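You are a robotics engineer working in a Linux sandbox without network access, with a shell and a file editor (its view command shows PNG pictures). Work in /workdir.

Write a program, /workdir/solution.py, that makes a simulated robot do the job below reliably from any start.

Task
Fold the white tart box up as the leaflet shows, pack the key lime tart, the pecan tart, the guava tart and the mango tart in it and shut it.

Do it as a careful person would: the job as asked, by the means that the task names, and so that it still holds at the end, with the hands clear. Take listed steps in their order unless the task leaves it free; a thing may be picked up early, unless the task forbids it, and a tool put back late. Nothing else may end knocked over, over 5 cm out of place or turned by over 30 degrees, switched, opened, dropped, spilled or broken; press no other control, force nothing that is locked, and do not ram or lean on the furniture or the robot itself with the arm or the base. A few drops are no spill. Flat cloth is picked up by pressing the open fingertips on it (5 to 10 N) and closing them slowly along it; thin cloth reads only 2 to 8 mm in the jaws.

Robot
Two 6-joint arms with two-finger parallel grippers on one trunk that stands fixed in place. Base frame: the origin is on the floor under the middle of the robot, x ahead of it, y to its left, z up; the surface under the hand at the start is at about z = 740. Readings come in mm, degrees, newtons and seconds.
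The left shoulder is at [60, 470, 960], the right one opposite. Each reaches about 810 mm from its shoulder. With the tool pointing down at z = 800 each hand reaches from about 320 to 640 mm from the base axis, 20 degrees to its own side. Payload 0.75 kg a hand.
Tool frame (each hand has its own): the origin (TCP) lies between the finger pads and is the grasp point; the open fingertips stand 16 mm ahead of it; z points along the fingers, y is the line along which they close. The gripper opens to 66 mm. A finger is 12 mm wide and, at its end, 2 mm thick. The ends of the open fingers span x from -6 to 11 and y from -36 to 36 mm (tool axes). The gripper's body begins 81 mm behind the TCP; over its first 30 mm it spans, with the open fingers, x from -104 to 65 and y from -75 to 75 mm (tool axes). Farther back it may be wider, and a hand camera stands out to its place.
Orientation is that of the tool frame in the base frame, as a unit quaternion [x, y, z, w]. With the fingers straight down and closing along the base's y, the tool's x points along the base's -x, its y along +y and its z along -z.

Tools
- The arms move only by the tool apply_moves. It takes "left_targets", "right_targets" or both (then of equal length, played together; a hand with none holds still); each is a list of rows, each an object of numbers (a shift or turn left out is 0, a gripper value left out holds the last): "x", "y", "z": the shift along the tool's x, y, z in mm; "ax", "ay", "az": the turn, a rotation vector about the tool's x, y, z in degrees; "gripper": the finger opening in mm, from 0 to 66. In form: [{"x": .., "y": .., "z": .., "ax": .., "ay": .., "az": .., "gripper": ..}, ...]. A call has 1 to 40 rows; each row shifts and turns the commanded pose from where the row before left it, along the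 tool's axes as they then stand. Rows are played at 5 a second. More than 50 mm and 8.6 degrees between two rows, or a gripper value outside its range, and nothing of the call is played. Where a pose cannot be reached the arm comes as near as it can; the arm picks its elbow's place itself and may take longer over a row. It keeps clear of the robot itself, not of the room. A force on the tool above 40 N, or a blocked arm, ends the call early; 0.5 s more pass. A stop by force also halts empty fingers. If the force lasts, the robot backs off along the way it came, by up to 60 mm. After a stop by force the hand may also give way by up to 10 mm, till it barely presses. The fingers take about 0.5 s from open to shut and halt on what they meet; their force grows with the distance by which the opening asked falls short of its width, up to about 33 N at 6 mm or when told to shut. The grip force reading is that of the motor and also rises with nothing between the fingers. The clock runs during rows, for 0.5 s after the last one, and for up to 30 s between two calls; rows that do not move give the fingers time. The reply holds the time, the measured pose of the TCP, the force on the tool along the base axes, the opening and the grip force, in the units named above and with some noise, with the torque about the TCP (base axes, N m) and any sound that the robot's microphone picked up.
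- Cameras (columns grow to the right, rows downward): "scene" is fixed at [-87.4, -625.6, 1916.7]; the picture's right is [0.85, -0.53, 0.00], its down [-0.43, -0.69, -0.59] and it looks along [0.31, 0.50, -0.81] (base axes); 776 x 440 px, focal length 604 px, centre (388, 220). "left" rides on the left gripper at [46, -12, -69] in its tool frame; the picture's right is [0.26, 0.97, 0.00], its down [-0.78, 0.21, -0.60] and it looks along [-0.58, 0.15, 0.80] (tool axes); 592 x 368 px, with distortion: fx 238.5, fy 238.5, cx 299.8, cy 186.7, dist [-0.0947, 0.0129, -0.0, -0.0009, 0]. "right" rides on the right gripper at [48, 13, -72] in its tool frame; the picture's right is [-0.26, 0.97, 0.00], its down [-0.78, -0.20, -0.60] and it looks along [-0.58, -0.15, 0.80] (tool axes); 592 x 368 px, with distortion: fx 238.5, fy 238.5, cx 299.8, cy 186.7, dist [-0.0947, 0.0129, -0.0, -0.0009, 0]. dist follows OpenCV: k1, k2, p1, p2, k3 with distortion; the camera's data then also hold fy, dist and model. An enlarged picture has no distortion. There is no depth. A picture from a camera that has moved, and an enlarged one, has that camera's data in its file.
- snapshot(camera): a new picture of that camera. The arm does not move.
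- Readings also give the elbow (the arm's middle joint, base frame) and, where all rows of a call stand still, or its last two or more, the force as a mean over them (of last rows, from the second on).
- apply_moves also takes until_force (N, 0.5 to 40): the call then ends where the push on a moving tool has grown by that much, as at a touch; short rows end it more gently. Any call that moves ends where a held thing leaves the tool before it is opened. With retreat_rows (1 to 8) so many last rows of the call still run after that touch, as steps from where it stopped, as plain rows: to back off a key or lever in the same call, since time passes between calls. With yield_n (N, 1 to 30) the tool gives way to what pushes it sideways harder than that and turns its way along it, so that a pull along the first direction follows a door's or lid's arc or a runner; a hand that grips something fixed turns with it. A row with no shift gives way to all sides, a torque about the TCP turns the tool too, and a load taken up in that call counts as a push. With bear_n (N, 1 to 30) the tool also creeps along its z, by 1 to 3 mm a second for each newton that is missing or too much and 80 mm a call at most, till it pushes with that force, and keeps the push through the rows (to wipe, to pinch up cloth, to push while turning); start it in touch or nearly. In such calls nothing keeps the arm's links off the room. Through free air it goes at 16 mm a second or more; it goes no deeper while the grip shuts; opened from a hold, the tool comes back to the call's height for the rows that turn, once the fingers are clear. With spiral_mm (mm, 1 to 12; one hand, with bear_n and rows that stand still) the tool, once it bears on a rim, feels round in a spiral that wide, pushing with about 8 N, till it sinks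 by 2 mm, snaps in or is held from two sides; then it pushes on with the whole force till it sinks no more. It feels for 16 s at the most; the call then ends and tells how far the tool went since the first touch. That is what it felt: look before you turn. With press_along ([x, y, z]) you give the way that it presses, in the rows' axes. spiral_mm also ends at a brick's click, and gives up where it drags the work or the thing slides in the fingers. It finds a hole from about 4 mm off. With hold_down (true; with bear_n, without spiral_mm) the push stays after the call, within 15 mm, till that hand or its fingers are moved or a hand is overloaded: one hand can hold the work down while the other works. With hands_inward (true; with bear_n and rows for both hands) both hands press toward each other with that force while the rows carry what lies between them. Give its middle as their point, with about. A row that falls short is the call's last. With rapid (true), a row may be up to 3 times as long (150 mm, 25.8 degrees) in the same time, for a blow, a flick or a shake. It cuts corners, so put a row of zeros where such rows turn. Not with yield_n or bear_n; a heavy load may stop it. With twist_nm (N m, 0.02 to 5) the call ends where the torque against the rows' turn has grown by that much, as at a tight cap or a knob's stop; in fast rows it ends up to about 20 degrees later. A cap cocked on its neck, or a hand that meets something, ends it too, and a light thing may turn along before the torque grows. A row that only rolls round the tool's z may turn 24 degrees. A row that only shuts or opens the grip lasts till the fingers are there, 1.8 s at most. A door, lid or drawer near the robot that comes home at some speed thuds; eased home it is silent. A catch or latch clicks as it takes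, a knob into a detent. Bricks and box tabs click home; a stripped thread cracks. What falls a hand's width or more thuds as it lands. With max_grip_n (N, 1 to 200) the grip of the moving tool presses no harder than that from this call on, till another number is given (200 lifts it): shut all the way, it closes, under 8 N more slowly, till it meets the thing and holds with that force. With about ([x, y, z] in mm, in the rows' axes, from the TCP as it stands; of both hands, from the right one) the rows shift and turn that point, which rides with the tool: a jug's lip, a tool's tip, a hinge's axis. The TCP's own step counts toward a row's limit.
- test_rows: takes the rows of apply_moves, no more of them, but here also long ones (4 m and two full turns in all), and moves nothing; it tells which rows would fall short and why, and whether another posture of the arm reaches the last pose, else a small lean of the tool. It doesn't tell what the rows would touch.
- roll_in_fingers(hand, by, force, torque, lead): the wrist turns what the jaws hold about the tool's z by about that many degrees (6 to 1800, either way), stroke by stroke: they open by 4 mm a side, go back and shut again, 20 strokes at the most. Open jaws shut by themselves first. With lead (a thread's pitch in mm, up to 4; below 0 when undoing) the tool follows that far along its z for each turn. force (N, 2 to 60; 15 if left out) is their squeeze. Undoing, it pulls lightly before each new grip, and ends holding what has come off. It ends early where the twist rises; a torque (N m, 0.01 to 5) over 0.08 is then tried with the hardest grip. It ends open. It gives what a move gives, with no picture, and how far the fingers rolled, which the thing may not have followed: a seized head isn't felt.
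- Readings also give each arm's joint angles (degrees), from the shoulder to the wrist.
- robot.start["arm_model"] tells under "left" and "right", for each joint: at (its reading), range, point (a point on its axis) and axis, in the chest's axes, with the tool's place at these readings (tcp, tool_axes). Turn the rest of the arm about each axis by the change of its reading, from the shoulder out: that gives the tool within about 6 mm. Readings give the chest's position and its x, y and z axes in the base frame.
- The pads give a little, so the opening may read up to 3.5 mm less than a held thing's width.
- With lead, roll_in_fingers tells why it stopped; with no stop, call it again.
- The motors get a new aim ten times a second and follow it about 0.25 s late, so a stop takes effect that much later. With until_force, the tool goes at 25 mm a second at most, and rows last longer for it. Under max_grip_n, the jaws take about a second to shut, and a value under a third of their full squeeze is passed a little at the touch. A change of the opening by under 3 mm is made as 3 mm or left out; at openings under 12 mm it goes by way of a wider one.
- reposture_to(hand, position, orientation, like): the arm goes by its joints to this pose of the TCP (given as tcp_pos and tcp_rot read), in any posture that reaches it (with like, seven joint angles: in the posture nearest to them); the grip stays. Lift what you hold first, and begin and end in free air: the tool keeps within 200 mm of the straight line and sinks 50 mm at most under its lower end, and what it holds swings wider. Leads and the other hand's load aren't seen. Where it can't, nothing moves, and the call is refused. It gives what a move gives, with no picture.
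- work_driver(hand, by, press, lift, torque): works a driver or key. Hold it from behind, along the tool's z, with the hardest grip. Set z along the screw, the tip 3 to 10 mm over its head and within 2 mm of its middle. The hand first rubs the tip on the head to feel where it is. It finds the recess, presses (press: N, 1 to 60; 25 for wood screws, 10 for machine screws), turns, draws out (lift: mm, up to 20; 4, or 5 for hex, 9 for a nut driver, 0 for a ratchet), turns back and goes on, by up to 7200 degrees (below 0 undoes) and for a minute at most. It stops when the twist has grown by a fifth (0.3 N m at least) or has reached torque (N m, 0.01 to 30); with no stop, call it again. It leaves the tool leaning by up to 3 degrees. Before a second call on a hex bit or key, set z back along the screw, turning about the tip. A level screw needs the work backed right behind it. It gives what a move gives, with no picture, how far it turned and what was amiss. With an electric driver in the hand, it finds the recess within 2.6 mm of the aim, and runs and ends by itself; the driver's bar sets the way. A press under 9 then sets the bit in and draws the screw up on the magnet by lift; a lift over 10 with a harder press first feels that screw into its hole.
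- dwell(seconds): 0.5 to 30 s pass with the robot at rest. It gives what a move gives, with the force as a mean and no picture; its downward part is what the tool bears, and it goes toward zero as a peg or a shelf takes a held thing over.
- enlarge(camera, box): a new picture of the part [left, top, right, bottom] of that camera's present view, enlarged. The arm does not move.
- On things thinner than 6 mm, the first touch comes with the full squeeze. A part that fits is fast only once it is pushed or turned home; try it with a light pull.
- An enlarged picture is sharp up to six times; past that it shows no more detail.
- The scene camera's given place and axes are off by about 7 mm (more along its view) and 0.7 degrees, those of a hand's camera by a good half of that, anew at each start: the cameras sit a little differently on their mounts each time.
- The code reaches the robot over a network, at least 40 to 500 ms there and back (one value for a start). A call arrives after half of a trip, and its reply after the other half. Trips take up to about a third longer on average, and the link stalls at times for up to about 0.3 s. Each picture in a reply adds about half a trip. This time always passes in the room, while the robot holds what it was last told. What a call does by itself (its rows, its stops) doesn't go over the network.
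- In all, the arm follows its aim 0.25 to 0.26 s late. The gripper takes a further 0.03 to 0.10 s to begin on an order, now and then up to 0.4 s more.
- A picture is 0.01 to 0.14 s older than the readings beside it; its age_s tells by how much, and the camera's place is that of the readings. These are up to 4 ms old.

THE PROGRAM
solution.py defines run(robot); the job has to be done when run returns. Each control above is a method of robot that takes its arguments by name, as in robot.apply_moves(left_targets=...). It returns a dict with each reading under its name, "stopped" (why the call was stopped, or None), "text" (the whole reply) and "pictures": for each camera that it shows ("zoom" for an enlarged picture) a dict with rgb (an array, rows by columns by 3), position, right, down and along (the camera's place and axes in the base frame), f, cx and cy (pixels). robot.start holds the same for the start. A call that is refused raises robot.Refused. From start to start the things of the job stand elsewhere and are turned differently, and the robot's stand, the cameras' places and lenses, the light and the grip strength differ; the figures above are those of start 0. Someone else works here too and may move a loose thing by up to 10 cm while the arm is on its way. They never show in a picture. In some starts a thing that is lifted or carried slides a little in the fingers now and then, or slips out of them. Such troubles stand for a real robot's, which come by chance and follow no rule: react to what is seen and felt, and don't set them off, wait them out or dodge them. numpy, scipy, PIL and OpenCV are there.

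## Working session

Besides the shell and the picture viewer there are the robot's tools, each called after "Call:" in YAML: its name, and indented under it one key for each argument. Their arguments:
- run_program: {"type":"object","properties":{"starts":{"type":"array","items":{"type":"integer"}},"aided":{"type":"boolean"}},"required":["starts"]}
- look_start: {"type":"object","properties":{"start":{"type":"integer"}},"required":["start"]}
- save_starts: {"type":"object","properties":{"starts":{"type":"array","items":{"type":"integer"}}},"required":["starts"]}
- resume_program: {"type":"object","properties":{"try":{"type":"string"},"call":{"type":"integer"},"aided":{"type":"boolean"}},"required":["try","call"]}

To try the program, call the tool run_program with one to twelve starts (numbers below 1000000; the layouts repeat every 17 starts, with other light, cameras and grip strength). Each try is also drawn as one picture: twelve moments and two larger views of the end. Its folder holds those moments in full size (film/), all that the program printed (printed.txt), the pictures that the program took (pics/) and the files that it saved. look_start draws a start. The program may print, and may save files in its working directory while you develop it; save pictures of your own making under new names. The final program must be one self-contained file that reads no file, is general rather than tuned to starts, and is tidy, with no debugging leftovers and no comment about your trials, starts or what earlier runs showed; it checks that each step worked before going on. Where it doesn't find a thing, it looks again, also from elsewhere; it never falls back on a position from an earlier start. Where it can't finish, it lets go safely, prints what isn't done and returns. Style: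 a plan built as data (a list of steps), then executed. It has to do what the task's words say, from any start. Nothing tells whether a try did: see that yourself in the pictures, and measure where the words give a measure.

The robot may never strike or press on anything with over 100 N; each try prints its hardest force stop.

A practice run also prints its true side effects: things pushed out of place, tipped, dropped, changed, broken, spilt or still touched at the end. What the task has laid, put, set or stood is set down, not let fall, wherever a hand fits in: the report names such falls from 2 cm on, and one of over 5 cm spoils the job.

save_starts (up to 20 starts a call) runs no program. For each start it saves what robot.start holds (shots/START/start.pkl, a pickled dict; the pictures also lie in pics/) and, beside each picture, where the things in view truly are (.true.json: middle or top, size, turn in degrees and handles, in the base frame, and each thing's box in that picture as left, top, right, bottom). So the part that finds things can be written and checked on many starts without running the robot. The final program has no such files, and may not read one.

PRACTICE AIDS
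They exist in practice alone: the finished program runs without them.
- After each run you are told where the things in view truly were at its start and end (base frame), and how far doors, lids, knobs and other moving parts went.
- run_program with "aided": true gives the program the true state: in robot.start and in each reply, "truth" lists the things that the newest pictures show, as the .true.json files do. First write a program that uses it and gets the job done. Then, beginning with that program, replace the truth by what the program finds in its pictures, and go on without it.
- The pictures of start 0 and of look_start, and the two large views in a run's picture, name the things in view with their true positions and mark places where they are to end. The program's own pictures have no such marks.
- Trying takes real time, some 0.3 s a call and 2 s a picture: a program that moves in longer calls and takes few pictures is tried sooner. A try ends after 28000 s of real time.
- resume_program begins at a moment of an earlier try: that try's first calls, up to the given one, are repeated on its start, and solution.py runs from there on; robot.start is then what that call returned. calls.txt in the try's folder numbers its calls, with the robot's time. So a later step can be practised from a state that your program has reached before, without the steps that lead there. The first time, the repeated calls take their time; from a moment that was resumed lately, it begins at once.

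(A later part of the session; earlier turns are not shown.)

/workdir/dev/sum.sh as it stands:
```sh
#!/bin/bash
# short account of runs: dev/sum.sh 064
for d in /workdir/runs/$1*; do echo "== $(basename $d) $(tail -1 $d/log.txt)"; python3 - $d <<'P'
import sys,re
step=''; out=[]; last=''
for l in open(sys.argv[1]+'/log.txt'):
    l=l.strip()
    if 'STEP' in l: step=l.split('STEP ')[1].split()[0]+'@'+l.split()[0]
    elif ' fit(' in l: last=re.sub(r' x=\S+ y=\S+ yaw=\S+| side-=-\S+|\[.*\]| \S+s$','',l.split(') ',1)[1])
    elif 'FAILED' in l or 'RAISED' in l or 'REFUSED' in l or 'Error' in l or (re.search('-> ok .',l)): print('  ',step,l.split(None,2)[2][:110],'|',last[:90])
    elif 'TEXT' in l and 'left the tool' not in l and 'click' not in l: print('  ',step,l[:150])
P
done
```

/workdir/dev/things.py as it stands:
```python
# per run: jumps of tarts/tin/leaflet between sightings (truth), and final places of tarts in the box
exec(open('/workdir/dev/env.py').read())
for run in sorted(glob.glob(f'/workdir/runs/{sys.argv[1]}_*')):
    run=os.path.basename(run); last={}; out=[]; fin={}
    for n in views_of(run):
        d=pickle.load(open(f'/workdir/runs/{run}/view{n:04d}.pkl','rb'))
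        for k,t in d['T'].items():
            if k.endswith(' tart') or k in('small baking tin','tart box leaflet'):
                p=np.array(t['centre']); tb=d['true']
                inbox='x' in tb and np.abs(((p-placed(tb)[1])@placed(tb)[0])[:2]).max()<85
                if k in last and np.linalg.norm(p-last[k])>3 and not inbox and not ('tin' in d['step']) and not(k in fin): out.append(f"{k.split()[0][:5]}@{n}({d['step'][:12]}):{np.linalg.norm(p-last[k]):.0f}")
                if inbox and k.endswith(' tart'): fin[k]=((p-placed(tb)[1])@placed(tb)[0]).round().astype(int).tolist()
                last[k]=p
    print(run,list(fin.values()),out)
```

Call:
run_program:
  starts: [219,236,253,229,211,213,214,215,216,224]
  aided: true

```text
start 219: the program ran to its end; ended at 1333 s after 585 calls; force stops 0; side effects: none; picture: runs/078_start219/film.png
truly, at the start (base frame, mm): white tart box middle [333.0, 292.0, 741.0], turned -155.0 degrees; key lime tart middle [408.0, -203.0, 754.0], turned 126.0 degrees; white tart box inside top [333.0, 290.0, 743.0], turned -155.0 degrees; pecan tart middle [360.0, -136.0, 754.0], turned 151.0 degrees; guava tart middle [342.0, -251.0, 754.0], turned 176.0 degrees; mango tart middle [294.0, -184.0, 754.0], turned -159.0 degrees; white tart box right back ear middle [270.0, 145.0, 741.0], turned to 0.0 degrees (shut 90.0, open 0.0); white tart box back wall middle [378.0, 194.0, 741.0], turned to -0.0 degrees (shut 90.0, open 0.0); white tart box right lid wing middle [325.0, 52.0, 741.0], turned to 0.0 degrees (shut 90.0, open 0.0); white tart box lid middle [421.0, 100.0, 741.0], turned to 0.0 degrees (shut 90.0, open 0.0); small baking tin middle [351.0, -193.0, 744.0], turned 126.0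 degrees; white tart box right side middle [225.0, 243.0, 741.0], turned to 0.0 degrees (shut 90.0, open 0.0); white tart box lid flap middle [462.0, 11.0, 741.0], turned to 0.0 degrees (shut 90.0, open 0.0); white tart box left back ear middle [485.0, 244.0, 741.0], turned to 0.0 degrees (shut 90.0, open 0.0); white tart box left lid wing middle [520.0, 142.0, 741.0], turned to 0.0 degrees (shut 90.0, open 0.0); white tart box left side middle [440.0, 341.0, 741.0], turned to 0.0 degrees (shut 90.0, open 0.0)
truly, at the end (base frame, mm): white tart box inside top [352.0, 36.0, 743.0], turned -11.0 degrees; small baking tin middle [352.0, -194.0, 744.0], turned 125.0 degrees; tart box leaflet middle [626.0, 359.0, 873.0], turned -73.0 degrees; white tart box back wall middle [368.0, 116.0, 768.0], turned to 87.6 degrees (shut 90.0, open 0.0); white tart box lid middle [353.0, 41.0, 794.0], turned to 92.5 degrees (shut 90.0, open 0.0); white tart box wall top middle [337.0, -43.0, 794.0], turned to 94.1 degrees (shut 90.0, open 0.0); white tart box left lid wing middle [269.0, 55.0, 774.0], turned to 93.6 degrees (shut 90.0, open 0.0); white tart box left side middle [262.0, 52.0, 768.0], turned to 90.0 degrees (shut 90.0, open 0.0); white tart box front wall middle [336.0, -46.0, 768.0], turned to 89.5 degrees (shut 90.0, open 0.0); white tart box inner wall middle [338.0, -39.0, 768.0], turned to 85.1 degrees (shut 90.0, open 0.0); white tart box lid flap middle [339.0, -35.0, 772.0], turned to 87.2 degrees (shut 90.0, open 0.0)
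truly, parts that move: white tart box right back ear turns from 90 (shut) to 0 (open) degrees: 0 at the start, -71.2 to 152.8 on the way, 89.5 at the end; white tart box back wall turns from 90 (shut) to 0 (open) degrees: -0 at the start, -1.4 to 90.5 on the way, 87.6 at the end; white tart box right lid wing turns from 90 (shut) to 0 (open) degrees: 0 at the start, 0 to 162.3 on the way, 95.7 at the end; white tart box lid turns from 90 (shut) to 0 (open) degrees: 0 at the start, -5.1 to 92.5 on the way, 92.5 at the end; white tart box right side turns from 90 (shut) to 0 (open) degrees: 0 at the start, 0 to 159.9 on the way, 90 at the end; white tart box lid flap turns from 90 (shut) to 0 (open) degrees: 0 at the start, -17.8 to 95.7 on the way, 87.2 at the end; white tart box left back ear turns from 90 (shut) to 0 (open) degrees: 0 at the start, -72.4 to 153.5 on the way, 89.5 at the end; white tart box left lid wing turns from 90 (shut) to 0 (open) degrees: 0 at the start, 0 to 161.1 on the way, 93.6 at the end
ended at step 31, call 585, 1333s, real 1525s, cpu 127s, 248 MB

start 236: the program ran to its end; ended at 1321 s after 611 calls; force stops 1, the hardest at 40 N; side effects: none; picture: runs/078_start236/film.png
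truly, at the start (base frame, mm): white tart box middle [333.0, 292.0, 741.0], turned -155.0 degrees; key lime tart middle [408.0, -203.0, 754.0], turned 126.0 degrees; white tart box inside top [333.0, 290.0, 743.0], turned -155.0 degrees; pecan tart middle [360.0, -136.0, 754.0], turned 151.0 degrees; guava tart middle [342.0, -251.0, 754.0], turned 176.0 degrees; mango tart middle [294.0, -184.0, 754.0], turned -159.0 degrees; small baking tin middle [351.0, -193.0, 744.0], turned 126.0 degrees; white tart box right back ear middle [270.0, 145.0, 741.0], turned to 0.0 degrees (shut 90.0, open 0.0); white tart box right lid wing middle [325.0, 52.0, 741.0], turned to 0.0 degrees (shut 90.0, open 0.0); white tart box back wall middle [378.0, 194.0, 741.0], turned to -0.0 degrees (shut 90.0, open 0.0); white tart box lid middle [421.0, 100.0, 741.0], turned to 0.0 degrees (shut 90.0, open 0.0); white tart box right side middle [225.0, 243.0, 741.0], turned to 0.0 degrees (shut 90.0, open 0.0); white tart box lid flap middle [462.0, 11.0, 741.0], turned to 0.0 degrees (shut 90.0, open 0.0); white tart box left lid wing middle [520.0, 142.0, 741.0], turned to 0.0 degrees (shut 90.0, open 0.0); white tart box left back ear middle [485.0, 244.0, 741.0], turned to 0.0 degrees (shut 90.0, open 0.0); white tart box right front ear middle [181.0, 340.0, 741.0], turned to -0.0 degrees (shut 90.0, open 0.0)
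truly, at the end (base frame, mm): white tart box inside top [351.0, 39.0, 743.0], turned -11.0 degrees; small baking tin middle [354.0, -193.0, 744.0], turned 125.0 degrees; tart box leaflet middle [626.0, 359.0, 873.0], turned -73.0 degrees; white tart box back wall middle [367.0, 118.0, 768.0], turned to 87.6 degrees (shut 90.0, open 0.0); white tart box lid middle [352.0, 44.0, 796.0], turned to 91.5 degrees (shut 90.0, open 0.0); white tart box wall top middle [336.0, -40.0, 794.0], turned to 94.2 degrees (shut 90.0, open 0.0); white tart box left lid wing middle [266.0, 58.0, 775.0], turned to 90.1 degrees (shut 90.0, open 0.0); white tart box left side middle [261.0, 55.0, 768.0], turned to 90.2 degrees (shut 90.0, open 0.0); white tart box front wall middle [335.0, -43.0, 768.0], turned to 89.5 degrees (shut 90.0, open 0.0); white tart box lid flap middle [337.0, -32.0, 775.0], turned to 88.1 degrees (shut 90.0, open 0.0)
truly, parts that move: white tart box right back ear turns from 90 (shut) to 0 (open) degrees: 0 at the start, -66.1 to 152.4 on the way, 89.5 at the end; white tart box right lid wing turns from 90 (shut) to 0 (open) degrees: 0 at the start, 0 to 159.7 on the way, 94.3 at the end; white tart box back wall turns from 90 (shut) to 0 (open) degrees: -0 at the start, -1.4 to 90.5 on the way, 87.6 at the end; white tart box lid turns from 90 (shut) to 0 (open) degrees: 0 at the start, -5.5 to 91.5 on the way, 91.5 at the end; white tart box right side turns from 90 (shut) to 0 (open) degrees: 0 at the start, 0 to 159.1 on the way, 90 at the end; white tart box lid flap turns from 90 (shut) to 0 (open) degrees: 0 at the start, -21.7 to 95.3 on the way, 88.1 at the end; white tart box left lid wing turns from 90 (shut) to 0 (open) degrees: 0 at the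 start, -0.1 to 157 on the way, 90.1 at the end; white tart box left back ear turns from 90 (shut) to 0 (open) degrees: 0 at the start, -74.5 to 153.6 on the way, 89.5 at the end
roll the inner wall over: stopped in row 10 (right hand): the force on the tool passed its limit at 40 N (the readings are from after the stop); the commanded pose is now the measured one
fold a wing in: the box seems to have moved
ended at step 31, call 611, 1321s, real 1505s, cpu 136s, 247 MB

start 253: the program ran to its end; ended at 1308 s after 578 calls; force stops 0; side effects: none; picture: runs/078_start253/film.png
truly, at the start (base frame, mm): white tart box middle [333.0, 292.0, 741.0], turned -155.0 degrees; key lime tart middle [408.0, -203.0, 754.0], turned 126.0 degrees; white tart box inside top [333.0, 291.0, 743.0], turned -155.0 degrees; pecan tart middle [360.0, -136.0, 754.0], turned 151.0 degrees; guava tart middle [342.0, -251.0, 754.0], turned 176.0 degrees; mango tart middle [294.0, -184.0, 754.0], turned -159.0 degrees; small baking tin middle [351.0, -193.0, 744.0], turned 126.0 degrees; white tart box right lid wing middle [325.0, 52.0, 741.0], turned to 0.0 degrees (shut 90.0, open 0.0); white tart box right back ear middle [270.0, 145.0, 741.0], turned to 0.0 degrees (shut 90.0, open 0.0); white tart box lid flap middle [462.0, 11.0, 741.0], turned to 0.0 degrees (shut 90.0, open 0.0); white tart box lid middle [421.0, 100.0, 741.0], turned to 0.0 degrees (shut 90.0, open 0.0); white tart box back wall middle [378.0, 194.0, 741.0], turned to -0.0 degrees (shut 90.0, open 0.0); white tart box right side middle [225.0, 243.0, 741.0], turned to 0.0 degrees (shut 90.0, open 0.0); white tart box left lid wing middle [520.0, 142.0, 741.0], turned to 0.0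 degrees (shut 90.0, open 0.0); white tart box left back ear middle [485.0, 244.0, 741.0], turned to 0.0 degrees (shut 90.0, open 0.0); white tart box right front ear middle [180.0, 340.0, 741.0], turned to -0.0 degrees (shut 90.0, open 0.0)
truly, at the end (base frame, mm): white tart box inside top [350.0, 35.0, 743.0], turned -12.0 degrees; small baking tin middle [356.0, -192.0, 744.0], turned 125.0 degrees; tart box leaflet middle [626.0, 359.0, 873.0], turned -73.0 degrees; white tart box back wall middle [367.0, 115.0, 768.0], turned to 87.6 degrees (shut 90.0, open 0.0); white tart box wall top middle [334.0, -43.0, 794.0], turned to 93.9 degrees (shut 90.0, open 0.0); white tart box lid middle [352.0, 40.0, 794.0], turned to 92.4 degrees (shut 90.0, open 0.0); white tart box left lid wing middle [267.0, 54.0, 774.0], turned to 94.9 degrees (shut 90.0, open 0.0); white tart box left side middle [260.0, 52.0, 768.0], turned to 89.9 degrees (shut 90.0, open 0.0); white tart box front wall middle [334.0, -47.0, 768.0], turned to 89.5 degrees (shut 90.0, open 0.0); white tart box inner wall middle [335.0, -40.0, 768.0], turned to 85.3 degrees (shut 90.0, open 0.0); white tart box lid flap middle [336.0, -35.0, 772.0], turned to 87.3 degrees (shut 90.0, open 0.0)
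truly, parts that move: white tart box right lid wing turns from 90 (shut) to 0 (open) degrees: 0 at the start, -0.1 to 163.8 on the way, 95 at the end; white tart box right back ear turns from 90 (shut) to 0 (open) degrees: 0 at the start, -71.1 to 153.6 on the way, 89.5 at the end; white tart box lid flap turns from 90 (shut) to 0 (open) degrees: 0 at the start, -18.6 to 100.3 on the way, 87.3 at the end; white tart box lid turns from 90 (shut) to 0 (open) degrees: 0 at the start, -4.5 to 92.4 on the way, 92.4 at the end; white tart box back wall turns from 90 (shut) to 0 (open) degrees: -0 at the start, -1.4 to 90.5 on the way, 87.6 at the end; white tart box right side turns from 90 (shut) to 0 (open) degrees: 0 at the start, 0 to 159.8 on the way, 90 at the end; white tart box left lid wing turns from 90 (shut) to 0 (open) degrees: 0 at the start, 0 to 161 on the way, 94.9 at the end; white tart box left back ear turns from 90 (shut) to 0 (open) degrees: 0 at the start, -73.2 to 153.1 on the way, 89.5 at the end
ended at step 31, call 578, 1308s, real 1526s, cpu 131s, 247 MB

start 229: the program ran to its end; ended at 1251 s after 576 calls; force stops 0; side effects: none; picture: runs/078_start229/film.png
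truly, at the start (base frame, mm): white tart box middle [410.0, 144.0, 741.0], turned -167.0 degrees; key lime tart middle [540.0, -378.0, 754.0], turned 82.0 degrees; white tart box inside top [410.0, 142.0, 743.0], turned -167.0 degrees; pecan tart middle [552.0, -297.0, 754.0], turned 107.0 degrees; guava tart middle [459.0, -366.0, 754.0], turned 132.0 degrees; mango tart middle [471.0, -285.0, 754.0], turned 157.0 degrees; small baking tin middle [505.0, -332.0, 744.0], turned 82.0 degrees; white tart box right back ear middle [319.0, 12.0, 741.0], turned to 0.0 degrees (shut 90.0, open 0.0); white tart box right side middle [295.0, 117.0, 741.0], turned to 0.0 degrees (shut 90.0, open 0.0); white tart box back wall middle [434.0, 38.0, 741.0], turned to -0.0 degrees (shut 90.0, open 0.0); white tart box lid flap middle [481.0, -158.0, 741.0], turned to 0.0 degrees (shut 90.0, open 0.0); white tart box right lid wing middle [354.0, -90.0, 741.0], turned to 0.0 degrees (shut 90.0, open 0.0); white tart box right front ear middle [270.0, 221.0, 741.0], turned to -0.0 degrees (shut 90.0, open 0.0); white tart box lid middle [458.0, -62.0, 741.0], turned to 0.0 degrees (shut 90.0, open 0.0); white tart box front wall middle [385.0, 249.0, 741.0], turned to -0.0 degrees (shut 90.0, open 0.0); white tart box wall top middle [378.0, 278.0, 741.0], turned to -0.0 degrees (shut 90.0, open 0.0)
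truly, at the end (base frame, mm): white tart box inside top [349.0, 7.0, 743.0], turned -10.0 degrees; small baking tin middle [505.0, -332.0, 744.0], turned 82.0 degrees; white tart box wall top middle [334.0, -72.0, 794.0], turned to 94.0 degrees (shut 90.0, open 0.0); white tart box back wall middle [363.0, 87.0, 768.0], turned to 87.6 degrees (shut 90.0, open 0.0); white tart box front wall middle [334.0, -75.0, 768.0], turned to 89.5 degrees (shut 90.0, open 0.0); white tart box inner wall middle [335.0, -68.0, 768.0], turned to 85.2 degrees (shut 90.0, open 0.0); white tart box lid flap middle [336.0, -64.0, 773.0], turned to 87.4 degrees (shut 90.0, open 0.0)
truly, parts that move: white tart box right back ear turns from 90 (shut) to 0 (open) degrees: 0 at the start, -70 to 153.9 on the way, 89.5 at the end; white tart box right side turns from 90 (shut) to 0 (open) degrees: 0 at the start, 0 to 159.5 on the way, 89.9 at the end; white tart box back wall turns from 90 (shut) to 0 (open) degrees: -0 at the start, -0.9 to 90.5 on the way, 87.6 at the end; white tart box lid flap turns from 90 (shut) to 0 (open) degrees: 0 at the start, -19.2 to 95.2 on the way, 87.4 at the end; white tart box right lid wing turns from 90 (shut) to 0 (open) degrees: 0 at the start, 0 to 162.3 on the way, 92.9 at the end; white tart box right front ear turns from 90 (shut) to 0 (open) degrees: -0 at the start, -73.6 to 151 on the way, 89.6 at the end; white tart box lid turns from 90 (shut) to 0 (open) degrees: 0 at the start, -3.8 to 92.3 on the way, 92.3 at the end; white tart box front wall turns from 90 (shut) to 0 (open) degrees: -0 at the start, -0.9 to 90.5 on the way, 89.5 at the end
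ended at step 31, call 576, 1251s, real 1438s, cpu 128s, 247 MB

start 211: the program ran to its end; ended at 1244 s after 581 calls; force stops 0; side effects: none; picture: runs/078_start211/film.png
truly, at the start (base frame, mm): white tart box middle [312.0, 229.0, 741.0], turned 13.0 degrees; key lime tart middle [439.0, -184.0, 754.0], turned 96.0 degrees; white tart box inside top [312.0, 231.0, 743.0], turned 13.0 degrees; pecan tart middle [431.0, -103.0, 754.0], turned 121.0 degrees; guava tart middle [358.0, -193.0, 754.0], turned 146.0 degrees; mango tart middle [349.0, -111.0, 754.0], turned 171.0 degrees; white tart box front wall middle [336.0, 123.0, 741.0], turned to -0.0 degrees (shut 90.0, open 0.0); white tart box wall top middle [342.0, 94.0, 741.0], turned to -0.0 degrees (shut 90.0, open 0.0); small baking tin middle [394.0, -148.0, 744.0], turned 96.0 degrees; white tart box inner wall middle [348.0, 66.0, 741.0], turned to -0.0 degrees (shut 90.0, open 0.0); white tart box left front ear middle [220.0, 98.0, 741.0], turned to -0.0 degrees (shut 90.0, open 0.0); white tart box right front ear middle [451.0, 150.0, 741.0], turned to -0.0 degrees (shut 90.0, open 0.0); white tart box left side middle [197.0, 203.0, 741.0], turned to 0.0 degrees (shut 90.0, open 0.0); white tart box right side middle [427.0, 255.0, 741.0], turned to 0.0 degrees (shut 90.0, open 0.0); white tart box back wall middle [288.0, 335.0, 741.0], turned to -0.0 degrees (shut 90.0, open 0.0); white tart box left back ear middle [173.0, 308.0, 741.0], turned to 0.0 degrees (shut 90.0, open 0.0)
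truly, at the end (base frame, mm): white tart box inside top [356.0, 61.0, 743.0], turned -10.0 degrees; white tart box back wall middle [370.0, 141.0, 768.0], turned to 87.8 degrees (shut 90.0, open 0.0); small baking tin middle [394.0, -146.0, 744.0], turned 96.0 degrees; white tart box lid middle [357.0, 66.0, 791.0], turned to 94.6 degrees (shut 90.0, open 0.0); white tart box left lid wing middle [271.0, 79.0, 771.0], turned to 90.0 degrees (shut 90.0, open 0.0); white tart box left side middle [266.0, 75.0, 768.0], turned to 90.3 degrees (shut 90.0, open 0.0); white tart box wall top middle [342.0, -18.0, 794.0], turned to 93.9 degrees (shut 90.0, open 0.0); tart box leaflet middle [717.0, 356.0, 873.0], turned -87.0 degrees
truly, parts that move: white tart box front wall turns from 90 (shut) to 0 (open) degrees: -0 at the start, -0.7 to 90.5 on the way, 89.5 at the end; white tart box wall top turns from 90 (shut) to 0 (open) degrees: -0 at the start, -0.1 to 97.9 on the way, 93.9 at the end; white tart box inner wall turns from 90 (shut) to 0 (open) degrees: -0 at the start, -0 to 111.2 on the way, 85.3 at the end; white tart box left front ear turns from 90 (shut) to 0 (open) degrees: -0 at the start, -72.3 to 152.5 on the way, 89.6 at the end; white tart box right front ear turns from 90 (shut) to 0 (open) degrees: -0 at the start, -72.7 to 150.7 on the way, 89.6 at the end; white tart box left side turns from 90 (shut) to 0 (open) degrees: 0 at the start, 0 to 159.1 on the way, 90.3 at the end; white tart box right side turns from 90 (shut) to 0 (open) degrees: 0 at the start, 0 to 159.3 on the way, 89.9 at the end; white tart box back wall turns from 90 (shut) to 0 (open) degrees: -0 at the start, -0.7 to 90.5 on the way, 87.8 at the end
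crease a wing: the box seems to have moved
ended at step 31, call 581, 1244s, real 1437s, cpu 119s, 247 MB

start 213: the program ran to its end; ended at 1097 s after 504 calls; force stops 0; side effects: none; picture: runs/078_start213/film.png
truly, at the start (base frame, mm): white tart box middle [428.0, 91.0, 741.0], turned 15.0 degrees; key lime tart middle [439.0, -383.0, 754.0], turned 30.0 degrees; white tart box inside top [428.0, 93.0, 743.0], turned 15.0 degrees; pecan tart middle [510.0, -343.0, 754.0], turned 55.0 degrees; guava tart middle [398.0, -312.0, 754.0], turned 80.0 degrees; mango tart middle [469.0, -271.0, 754.0], turned 105.0 degrees; small baking tin middle [454.0, -327.0, 744.0], turned 30.0 degrees; white tart box left side middle [314.0, 61.0, 741.0], turned to 0.0 degrees (shut 90.0, open 0.0); white tart box left front ear middle [342.0, -43.0, 741.0], turned to -0.0 degrees (shut 90.0, open 0.0); white tart box left back ear middle [286.0, 165.0, 741.0], turned to 0.0 degrees (shut 90.0, open 0.0); white tart box front wall middle [456.0, -13.0, 741.0], turned to -0.0 degrees (shut 90.0, open 0.0); white tart box wall top middle [464.0, -42.0, 741.0], turned to -0.0 degrees (shut 90.0, open 0.0); white tart box inner wall middle [471.0, -70.0, 741.0], turned to -0.0 degrees (shut 90.0, open 0.0); white tart box back wall middle [400.0, 196.0, 741.0], turned to -0.0 degrees (shut 90.0, open 0.0); white tart box left lid wing middle [269.0, 271.0, 741.0], turned to 0.0 degrees (shut 90.0, open 0.0); white tart box right side middle [542.0, 122.0, 741.0], turned to 0.0 degrees (shut 90.0, open 0.0)
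truly, at the end (base frame, mm): white tart box inside top [346.0, 16.0, 743.0], turned -8.0 degrees; small baking tin middle [454.0, -327.0, 744.0], turned 30.0 degrees; white tart box back wall middle [358.0, 96.0, 768.0], turned to 87.6 degrees (shut 90.0, open 0.0); white tart box wall top middle [334.0, -63.0, 794.0], turned to 94.5 degrees (shut 90.0, open 0.0); white tart box front wall middle [334.0, -67.0, 768.0], turned to 89.5 degrees (shut 90.0, open 0.0); white tart box inner wall middle [335.0, -59.0, 768.0], turned to 84.7 degrees (shut 90.0, open 0.0); white tart box lid flap middle [336.0, -55.0, 772.0], turned to 87.3 degrees (shut 90.0, open 0.0); white tart box lid middle [347.0, 21.0, 794.0], turned to 92.4 degrees (shut 90.0, open 0.0)
truly, parts that move: white tart box left side turns from 90 (shut) to 0 (open) degrees: 0 at the start, 0 to 158.2 on the way, 90 at the end; white tart box left front ear turns from 90 (shut) to 0 (open) degrees: -0 at the start, -69.5 to 152.9 on the way, 89.6 at the end; white tart box left back ear turns from 90 (shut) to 0 (open) degrees: 0 at the start, -69.4 to 152.9 on the way, 89.5 at the end; white tart box front wall turns from 90 (shut) to 0 (open) degrees: -0 at the start, -2.3 to 90.5 on the way, 89.5 at the end; white tart box wall top turns from 90 (shut) to 0 (open) degrees: -0 at the start, -0 to 98.3 on the way, 94.5 at the end; white tart box inner wall turns from 90 (shut) to 0 (open) degrees: -0 at the start, -0 to 110.3 on the way, 84.7 at the end; white tart box back wall turns from 90 (shut) to 0 (open) degrees: -0 at the start, -1.1 to 90.5 on the way, 87.6 at the end; white tart box left lid wing turns from 90 (shut) to 0 (open) degrees: 0 at the start, 0 to 163.4 on the way, 94.7 at the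 end
pack the mango tart: the tart seems to have moved
ended at step 31, call 504, 1097s, real 1263s, cpu 103s, 247 MB

start 214: the program ran to its end; ended at 1161 s after 525 calls; force stops 0; side effects: none; picture: runs/078_start214/film.png
truly, at the start (base frame, mm): white tart box middle [302.0, 130.0, 741.0], turned -21.0 degrees; key lime tart middle [499.0, -329.0, 754.0], turned 97.0 degrees; white tart box inside top [303.0, 132.0, 743.0], turned -21.0 degrees; pecan tart middle [488.0, -247.0, 754.0], turned 122.0 degrees; guava tart middle [417.0, -339.0, 754.0], turned 147.0 degrees; mango tart middle [407.0, -258.0, 754.0], turned 172.0 degrees; white tart box right front ear middle [374.0, -12.0, 741.0], turned to -0.0 degrees (shut 90.0, open 0.0); white tart box right side middle [412.0, 88.0, 741.0], turned to 0.0 degrees (shut 90.0, open 0.0); white tart box front wall middle [263.0, 29.0, 741.0], turned to -0.0 degrees (shut 90.0, open 0.0); small baking tin middle [453.0, -293.0, 744.0], turned 97.0 degrees; white tart box wall top middle [253.0, 1.0, 741.0], turned to -0.0 degrees (shut 90.0, open 0.0); white tart box inner wall middle [242.0, -26.0, 741.0], turned to -0.0 degrees (shut 90.0, open 0.0); white tart box right back ear middle [451.0, 189.0, 741.0], turned to 0.0 degrees (shut 90.0, open 0.0); white tart box back wall middle [341.0, 232.0, 741.0], turned to -0.0 degrees (shut 90.0, open 0.0); white tart box left side middle [192.0, 173.0, 741.0], turned to 0.0 degrees (shut 90.0, open 0.0); white tart box left back ear middle [231.0, 273.0, 741.0], turned to 0.0 degrees (shut 90.0, open 0.0)
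truly, at the end (base frame, mm): white tart box inside top [358.0, 24.0, 743.0], turned -9.0 degrees; small baking tin middle [453.0, -293.0, 744.0], turned 97.0 degrees; white tart box back wall middle [371.0, 104.0, 768.0], turned to 87.6 degrees (shut 90.0, open 0.0); white tart box wall top middle [345.0, -55.0, 794.0], turned to 92.0 degrees (shut 90.0, open 0.0); white tart box front wall middle [344.0, -59.0, 768.0], turned to 89.5 degrees (shut 90.0, open 0.0); white tart box lid flap middle [346.0, -47.0, 774.0], turned to 87.9 degrees (shut 90.0, open 0.0); white tart box inner wall middle [345.0, -51.0, 768.0], turned to 87.2 degrees (shut 90.0, open 0.0); white tart box lid middle [358.0, 29.0, 795.0], turned to 91.7 degrees (shut 90.0, open 0.0); white tart box left lid wing middle [274.0, 39.0, 775.0], turned to 96.6 degrees (shut 90.0, open 0.0)
truly, parts that move: white tart box right front ear turns from 90 (shut) to 0 (open) degrees: -0 at the start, -73.7 to 150.1 on the way, 89.6 at the end; white tart box right side turns from 90 (shut) to 0 (open) degrees: 0 at the start, 0 to 159.5 on the way, 89.9 at the end; white tart box front wall turns from 90 (shut) to 0 (open) degrees: -0 at the start, -1.5 to 90.5 on the way, 89.5 at the end; white tart box wall top turns from 90 (shut) to 0 (open) degrees: -0 at the start, -0.2 to 97.8 on the way, 92 at the end; white tart box inner wall turns from 90 (shut) to 0 (open) degrees: -0 at the start, -0 to 112.1 on the way, 87.2 at the end; white tart box right back ear turns from 90 (shut) to 0 (open) degrees: 0 at the start, -68.3 to 153.7 on the way, 89.5 at the end; white tart box back wall turns from 90 (shut) to 0 (open) degrees: -0 at the start, -1.4 to 90.5 on the way, 87.6 at the end; white tart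 box left side turns from 90 (shut) to 0 (open) degrees: 0 at the start, 0 to 159.8 on the way, 90 at the end
ended at step 31, call 525, 1161s, real 1355s, cpu 109s, 248 MB

start 215: the program ran to its end; ended at 1266 s after 572 calls; force stops 0; side effects: none; picture: runs/078_start215/film.png
truly, at the start (base frame, mm): white tart box middle [301.0, 155.0, 741.0], turned -10.0 degrees; key lime tart middle [408.0, -141.0, 754.0], turned -62.0 degrees; white tart box inside top [302.0, 157.0, 743.0], turned -10.0 degrees; pecan tart middle [447.0, -213.0, 754.0], turned -37.0 degrees; guava tart middle [481.0, -102.0, 754.0], turned -12.0 degrees; mango tart middle [519.0, -175.0, 754.0], turned 13.0 degrees; white tart box right side middle [418.0, 134.0, 741.0], turned to 0.0 degrees (shut 90.0, open 0.0); white tart box right back ear middle [437.0, 240.0, 741.0], turned to 0.0 degrees (shut 90.0, open 0.0); white tart box back wall middle [321.0, 262.0, 741.0], turned to -0.0 degrees (shut 90.0, open 0.0); tart box leaflet middle [606.0, 199.0, 873.0], turned -102.0 degrees; white tart box right front ear middle [398.0, 28.0, 741.0], turned to -0.0 degrees (shut 90.0, open 0.0); white tart box front wall middle [282.0, 49.0, 741.0], turned to -0.0 degrees (shut 90.0, open 0.0); white tart box wall top middle [276.0, 19.0, 741.0], turned to -0.0 degrees (shut 90.0, open 0.0); white tart box inner wall middle [271.0, -10.0, 741.0], turned to -0.0 degrees (shut 90.0, open 0.0); small baking tin middle [464.0, -158.0, 744.0], turned -62.0 degrees; white tart box right lid wing middle [446.0, 347.0, 741.0], turned to 0.0 degrees (shut 90.0, open 0.0)
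truly, at the end (base frame, mm): white tart box inside top [351.0, 39.0, 743.0], turned -10.0 degrees; white tart box back wall middle [365.0, 119.0, 768.0], turned to 87.5 degrees (shut 90.0, open 0.0); small baking tin middle [462.0, -160.0, 744.0], turned -62.0 degrees; tart box leaflet middle [613.0, 197.0, 873.0], turned -102.0 degrees; white tart box lid middle [352.0, 44.0, 796.0], turned to 91.3 degrees (shut 90.0, open 0.0); white tart box wall top middle [337.0, -40.0, 794.0], turned to 94.0 degrees (shut 90.0, open 0.0); white tart box left lid wing middle [267.0, 56.0, 776.0], turned to 92.7 degrees (shut 90.0, open 0.0); white tart box front wall middle [337.0, -43.0, 768.0], turned to 89.5 degrees (shut 90.0, open 0.0); white tart box left side middle [261.0, 53.0, 768.0], turned to 90.1 degrees (shut 90.0, open 0.0); white tart box lid flap middle [339.0, -32.0, 775.0], turned to 88.2 degrees (shut 90.0, open 0.0); white tart box inner wall middle [338.0, -36.0, 768.0], turned to 85.2 degrees (shut 90.0, open 0.0)
truly, parts that move: white tart box right side turns from 90 (shut) to 0 (open) degrees: 0 at the start, 0 to 159.8 on the way, 89.9 at the end; white tart box right back ear turns from 90 (shut) to 0 (open) degrees: 0 at the start, -69.8 to 153.3 on the way, 89.5 at the end; white tart box back wall turns from 90 (shut) to 0 (open) degrees: -0 at the start, -1.4 to 90.5 on the way, 87.5 at the end; white tart box right front ear turns from 90 (shut) to 0 (open) degrees: -0 at the start, -74.5 to 147.9 on the way, 89.6 at the end; white tart box front wall turns from 90 (shut) to 0 (open) degrees: -0 at the start, -2.4 to 90.5 on the way, 89.5 at the end; white tart box wall top turns from 90 (shut) to 0 (open) degrees: -0 at the start, -0.1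 to 98.3 on the way, 94 at the end; white tart box inner wall turns from 90 (shut) to 0 (open) degrees: -0 at the start, -0 to 109.9 on the way, 85.2 at the end; white tart box right lid wing turns from 90 (shut) to 0 (open) degrees: 0 at the start, -0.5 to 159.6 on the way, 90.3 at the end
ended at step 31, call 572, 1266s, real 1438s, cpu 127s, 247 MB

start 216: the program ran to its end; ended at 1138 s after 511 calls; force stops 0; side effects: none; picture: runs/078_start216/film.png
truly, at the start (base frame, mm): white tart box middle [319.0, 135.0, 741.0], turned 11.0 degrees; key lime tart middle [531.0, -278.0, 754.0], turned 31.0 degrees; white tart box inside top [319.0, 137.0, 743.0], turned 11.0 degrees; pecan tart middle [602.0, -236.0, 754.0], turned 56.0 degrees; guava tart middle [490.0, -207.0, 754.0], turned 81.0 degrees; mango tart middle [560.0, -165.0, 754.0], turned 106.0 degrees; small baking tin middle [546.0, -222.0, 744.0], turned 31.0 degrees; white tart box front wall middle [339.0, 29.0, 741.0], turned to -0.0 degrees (shut 90.0, open 0.0); white tart box right side middle [435.0, 157.0, 741.0], turned to 0.0 degrees (shut 90.0, open 0.0); white tart box wall top middle [344.0, -1.0, 741.0], turned to -0.0 degrees (shut 90.0, open 0.0); white tart box back wall middle [299.0, 241.0, 741.0], turned to -0.0 degrees (shut 90.0, open 0.0); white tart box left side middle [203.0, 113.0, 741.0], turned to 0.0 degrees (shut 90.0, open 0.0); white tart box right front ear middle [455.0, 51.0, 741.0], turned to -0.0 degrees (shut 90.0, open 0.0); white tart box inner wall middle [350.0, -30.0, 741.0], turned to -0.0 degrees (shut 90.0, open 0.0); white tart box left front ear middle [223.0, 8.0, 741.0], turned to -0.0 degrees (shut 90.0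, open 0.0); white tart box right back ear middle [415.0, 262.0, 741.0], turned to 0.0 degrees (shut 90.0, open 0.0)
truly, at the end (base frame, mm): white tart box inside top [350.0, 15.0, 743.0], turned -9.0 degrees; white tart box back wall middle [362.0, 95.0, 768.0], turned to 87.6 degrees (shut 90.0, open 0.0); white tart box wall top middle [338.0, -64.0, 794.0], turned to 94.0 degrees (shut 90.0, open 0.0); small baking tin middle [546.0, -222.0, 744.0], turned 31.0 degrees; white tart box front wall middle [337.0, -67.0, 768.0], turned to 89.5 degrees (shut 90.0, open 0.0); white tart box inner wall middle [338.0, -60.0, 768.0], turned to 85.2 degrees (shut 90.0, open 0.0); white tart box lid flap middle [339.0, -56.0, 772.0], turned to 87.0 degrees (shut 90.0, open 0.0); white tart box lid middle [351.0, 21.0, 794.0], turned to 92.7 degrees (shut 90.0, open 0.0)
truly, parts that move: white tart box front wall turns from 90 (shut) to 0 (open) degrees: -0 at the start, -1.7 to 90.5 on the way, 89.5 at the end; white tart box right side turns from 90 (shut) to 0 (open) degrees: 0 at the start, 0 to 159.2 on the way, 89.9 at the end; white tart box wall top turns from 90 (shut) to 0 (open) degrees: -0 at the start, -0.1 to 98.2 on the way, 94 at the end; white tart box back wall turns from 90 (shut) to 0 (open) degrees: -0 at the start, -0.7 to 90.5 on the way, 87.6 at the end; white tart box left side turns from 90 (shut) to 0 (open) degrees: 0 at the start, 0 to 158.7 on the way, 89.9 at the end; white tart box right front ear turns from 90 (shut) to 0 (open) degrees: -0 at the start, -72.4 to 148.5 on the way, 89.6 at the end; white tart box inner wall turns from 90 (shut) to 0 (open) degrees: -0 at the start, -0 to 110.6 on the way, 85.2 at the end; white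 tart box left front ear turns from 90 (shut) to 0 (open) degrees: -0 at the start, -71 to 152.1 on the way, 89.6 at the end
ended at step 31, call 511, 1138s, real 1322s, cpu 110s, 248 MB

start 224: the program ran to its end; ended at 1082 s after 507 calls; force stops 0; side effects: none; picture: runs/078_start224/film.png
truly, at the start (base frame, mm): white tart box middle [311.0, 51.0, 741.0], turned 20.0 degrees; key lime tart middle [386.0, -344.0, 754.0], turned 90.0 degrees; white tart box inside top [311.0, 53.0, 743.0], turned 20.0 degrees; pecan tart middle [385.0, -262.0, 754.0], turned 115.0 degrees; guava tart middle [304.0, -344.0, 754.0], turned 140.0 degrees; mango tart middle [303.0, -262.0, 754.0], turned 165.0 degrees; white tart box front wall middle [349.0, -50.0, 741.0], turned to -0.0 degrees (shut 90.0, open 0.0); white tart box left side middle [200.0, 10.0, 741.0], turned to 0.0 degrees (shut 90.0, open 0.0); white tart box wall top middle [359.0, -78.0, 741.0], turned to -0.0 degrees (shut 90.0, open 0.0); white tart box left front ear middle [238.0, -90.0, 741.0], turned to -0.0 degrees (shut 90.0, open 0.0); white tart box inner wall middle [369.0, -106.0, 741.0], turned to -0.0 degrees (shut 90.0, open 0.0); white tart box back wall middle [274.0, 153.0, 741.0], turned to -0.0 degrees (shut 90.0, open 0.0); white tart box right side middle [422.0, 92.0, 741.0], turned to 0.0 degrees (shut 90.0, open 0.0); white tart box right front ear middle [459.0, -9.0, 741.0], turned to -0.0 degrees (shut 90.0, open 0.0); white tart box left back ear middle [163.0, 111.0, 741.0], turned to 0.0 degrees (shut 90.0, open 0.0); white tart box right back ear middle [385.0, 193.0, 741.0], turned to 0.0 degrees (shut 90.0, open 0.0)
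truly, at the end (base frame, mm): white tart box inside top [350.0, 11.0, 743.0], turned -9.0 degrees; small baking tin middle [344.0, -303.0, 744.0], turned 90.0 degrees; white tart box back wall middle [364.0, 91.0, 768.0], turned to 87.6 degrees (shut 90.0, open 0.0); white tart box wall top middle [337.0, -68.0, 794.0], turned to 93.9 degrees (shut 90.0, open 0.0); white tart box front wall middle [336.0, -72.0, 768.0], turned to 89.5 degrees (shut 90.0, open 0.0); white tart box lid flap middle [338.0, -60.0, 773.0], turned to 87.5 degrees (shut 90.0, open 0.0); white tart box inner wall middle [338.0, -64.0, 768.0], turned to 85.4 degrees (shut 90.0, open 0.0); white tart box lid middle [351.0, 16.0, 795.0], turned to 92.1 degrees (shut 90.0, open 0.0)
truly, parts that move: white tart box front wall turns from 90 (shut) to 0 (open) degrees: -0 at the start, -0.9 to 90.5 on the way, 89.5 at the end; white tart box left side turns from 90 (shut) to 0 (open) degrees: 0 at the start, 0 to 158.2 on the way, 89.9 at the end; white tart box wall top turns from 90 (shut) to 0 (open) degrees: -0 at the start, -0.1 to 98 on the way, 93.9 at the end; white tart box left front ear turns from 90 (shut) to 0 (open) degrees: -0 at the start, -69.4 to 151.6 on the way, 89.6 at the end; white tart box inner wall turns from 90 (shut) to 0 (open) degrees: -0 at the start, -0 to 111.2 on the way, 85.4 at the end; white tart box back wall turns from 90 (shut) to 0 (open) degrees: -0 at the start, -1 to 90.5 on the way, 87.6 at the end; white tart box right side turns from 90 (shut) to 0 (open) degrees: 0 at the start, 0 to 158.7 on the way, 89.9 at the end; white tart box right front ear turns from 90 (shut) to 0 (open) degrees: -0 at the start, -71 to 152.7 on the way, 89.6 at the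 end
ended at step 31, call 507, 1082s, real 1253s, cpu 104s, 248 MB
```

```bash
cd /workdir; dev/sum.sh 078 | cut -c1-220; python3 dev/things.py 078 | cut -c1-260
```

```text
== 078_start211 #581 t=1244 END 31
   22@#396 -> FAILED the box seems to have moved | 0.78/286  err flap=+6.8
== 078_start213 #504 t=1097 END 31
   27@#450 -> FAILED the tart seems to have moved | 0.78/292  err
== 078_start214 #525 t=1161 END 31
== 078_start215 #572 t=1266 END 31
== 078_start216 #511 t=1138 END 31
   6@#31 #33 t=82 TEXT ["left hand out of reach, approached as far as the arm can: row 19 (row 19: the arm would meet the robot's body; short by 9.0 mm and 3.0
   6@#31 #34 t=83 TEXT ["left hand out of reach, approached as far as the arm can: row 1 (row 1: the arm would meet the robot's body; short by 8.0 mm and 4.0 d
   6@#31 #35 t=84 TEXT ["left hand out of reach, approached as far as the arm can: row 1 (row 1: the arm would meet the robot's body; short by 8.0 mm and 4.0 d
   28@#470 -> FAILED | 0.88/213 lid=83.6  err rim=-2.9 inner=+4.6 lid=-8.8 flap=+2.7 side+=+4.7
== 078_start219 #585 t=1333 END 31
== 078_start224 #507 t=1082 END 31
   6@#31 #41 t=114 TEXT ["left hand out of reach, approached as far as the arm can: row 24 (row 24: the arm would meet the robot's body; short by 7.0 mm and 2.
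   6@#31 #42 t=114 TEXT ["left hand out of reach, approached as far as the arm can: row 1 (row 1: the arm would meet the robot's body; short by 19.0 mm and 6.0
== 078_start229 #576 t=1251 END 31
== 078_start236 #611 t=1321 END 31
   15@#293 -> ok stopped in row 10 (right hand): the force on the tool passed its limit at 40 N (the readings are from af | 0.85/260 front=87.1  err rim=+8.6 inner=-7.6
   19@#345 -> FAILED the box seems to have moved | 0.77/234  err
== 078_start253 #578 t=1308 END 31
078_start211 [[-36, 36, 13], [34, 34, 13], [-35, -33, 13], [36, -36, 13]] ['key@470(pack the key):211', 'pecan@489(pack the pec):108', 'guava@506(pack the gua):171', 'mango@523(pack the man):82']
078_start213 [[-34, 28, 13], [35, 30, 13], [-35, -30, 13], [34, -32, 13]] ['key@409(pack the key):321', 'pecan@426(pack the pec):284', 'guava@443(pack the gua):244', 'mango@456(pack the man):57', 'mango@462(pack the man):8']
078_start214 [[-34, 32, 13], [33, 28, 13], [-33, -29, 13], [35, -26, 13]] ['key@441(pack the key):316', 'pecan@458(pack the pec):198', 'guava@475(pack the gua):281', 'mango@493(pack the man):175']
078_start215 [[-36, 32, 13], [34, 32, 13], [-37, -34, 13], [32, -31, 13]] ['tart@97(raise a side):4', 'tart@116(raise a side):4', 'key@465(pack the key):156', 'pecan@482(pack the pec):161', 'guava@499(pack the gua):220', 'mango@516(pack the man):203']
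078_start216 [[-33, 33, 13], [33, 31, 13], [-34, -29, 13], [33, -32, 13]] ['key@412(pack the key):301', 'pecan@429(pack the pec):279', 'guava@446(pack the gua):230', 'mango@463(pack the man):216']
078_start219 [[-36, 32, 13], [33, 30, 13], [-34, -29, 13], [33, -28, 13]] ['key@476(pack the key):328', 'pecan@493(pack the pec):203', 'guava@512(pack the gua):296', 'mango@530(pack the man):182']
078_start224 [[-33, 32, 13], [33, 32, 13], [-35, -29, 13], [34, -28, 13]] ['key@421(pack the key):268', 'pecan@441(pack the pec):164', 'guava@458(pack the gua):249', 'mango@475(pack the man):173']
078_start229 [[-34, 31, 13], [34, 30, 13], [-35, -28, 13], [32, -32, 13]] ['key@490(pack the key):374', 'pecan@508(pack the pec):272', 'guava@526(pack the gua):317', 'mango@544(pack the man):211']
078_start236 [[-35, 36, 13], [33, 34, 13], [-35, -31, 13], [33, -31, 13]] ['key@504(pack the key):333', 'pecan@522(pack the pec):203', 'guava@539(pack the gua):298', 'mango@556(pack the man):181']
078_start253 [[-35, 33, 13], [33, 32, 13], [-35, -30, 13], [34, -31, 13]] ['key@473(pack the key):333', 'pecan@490(pack the pec):202', 'guava@507(pack the gua):293', 'mango@524(pack the man):181']
```

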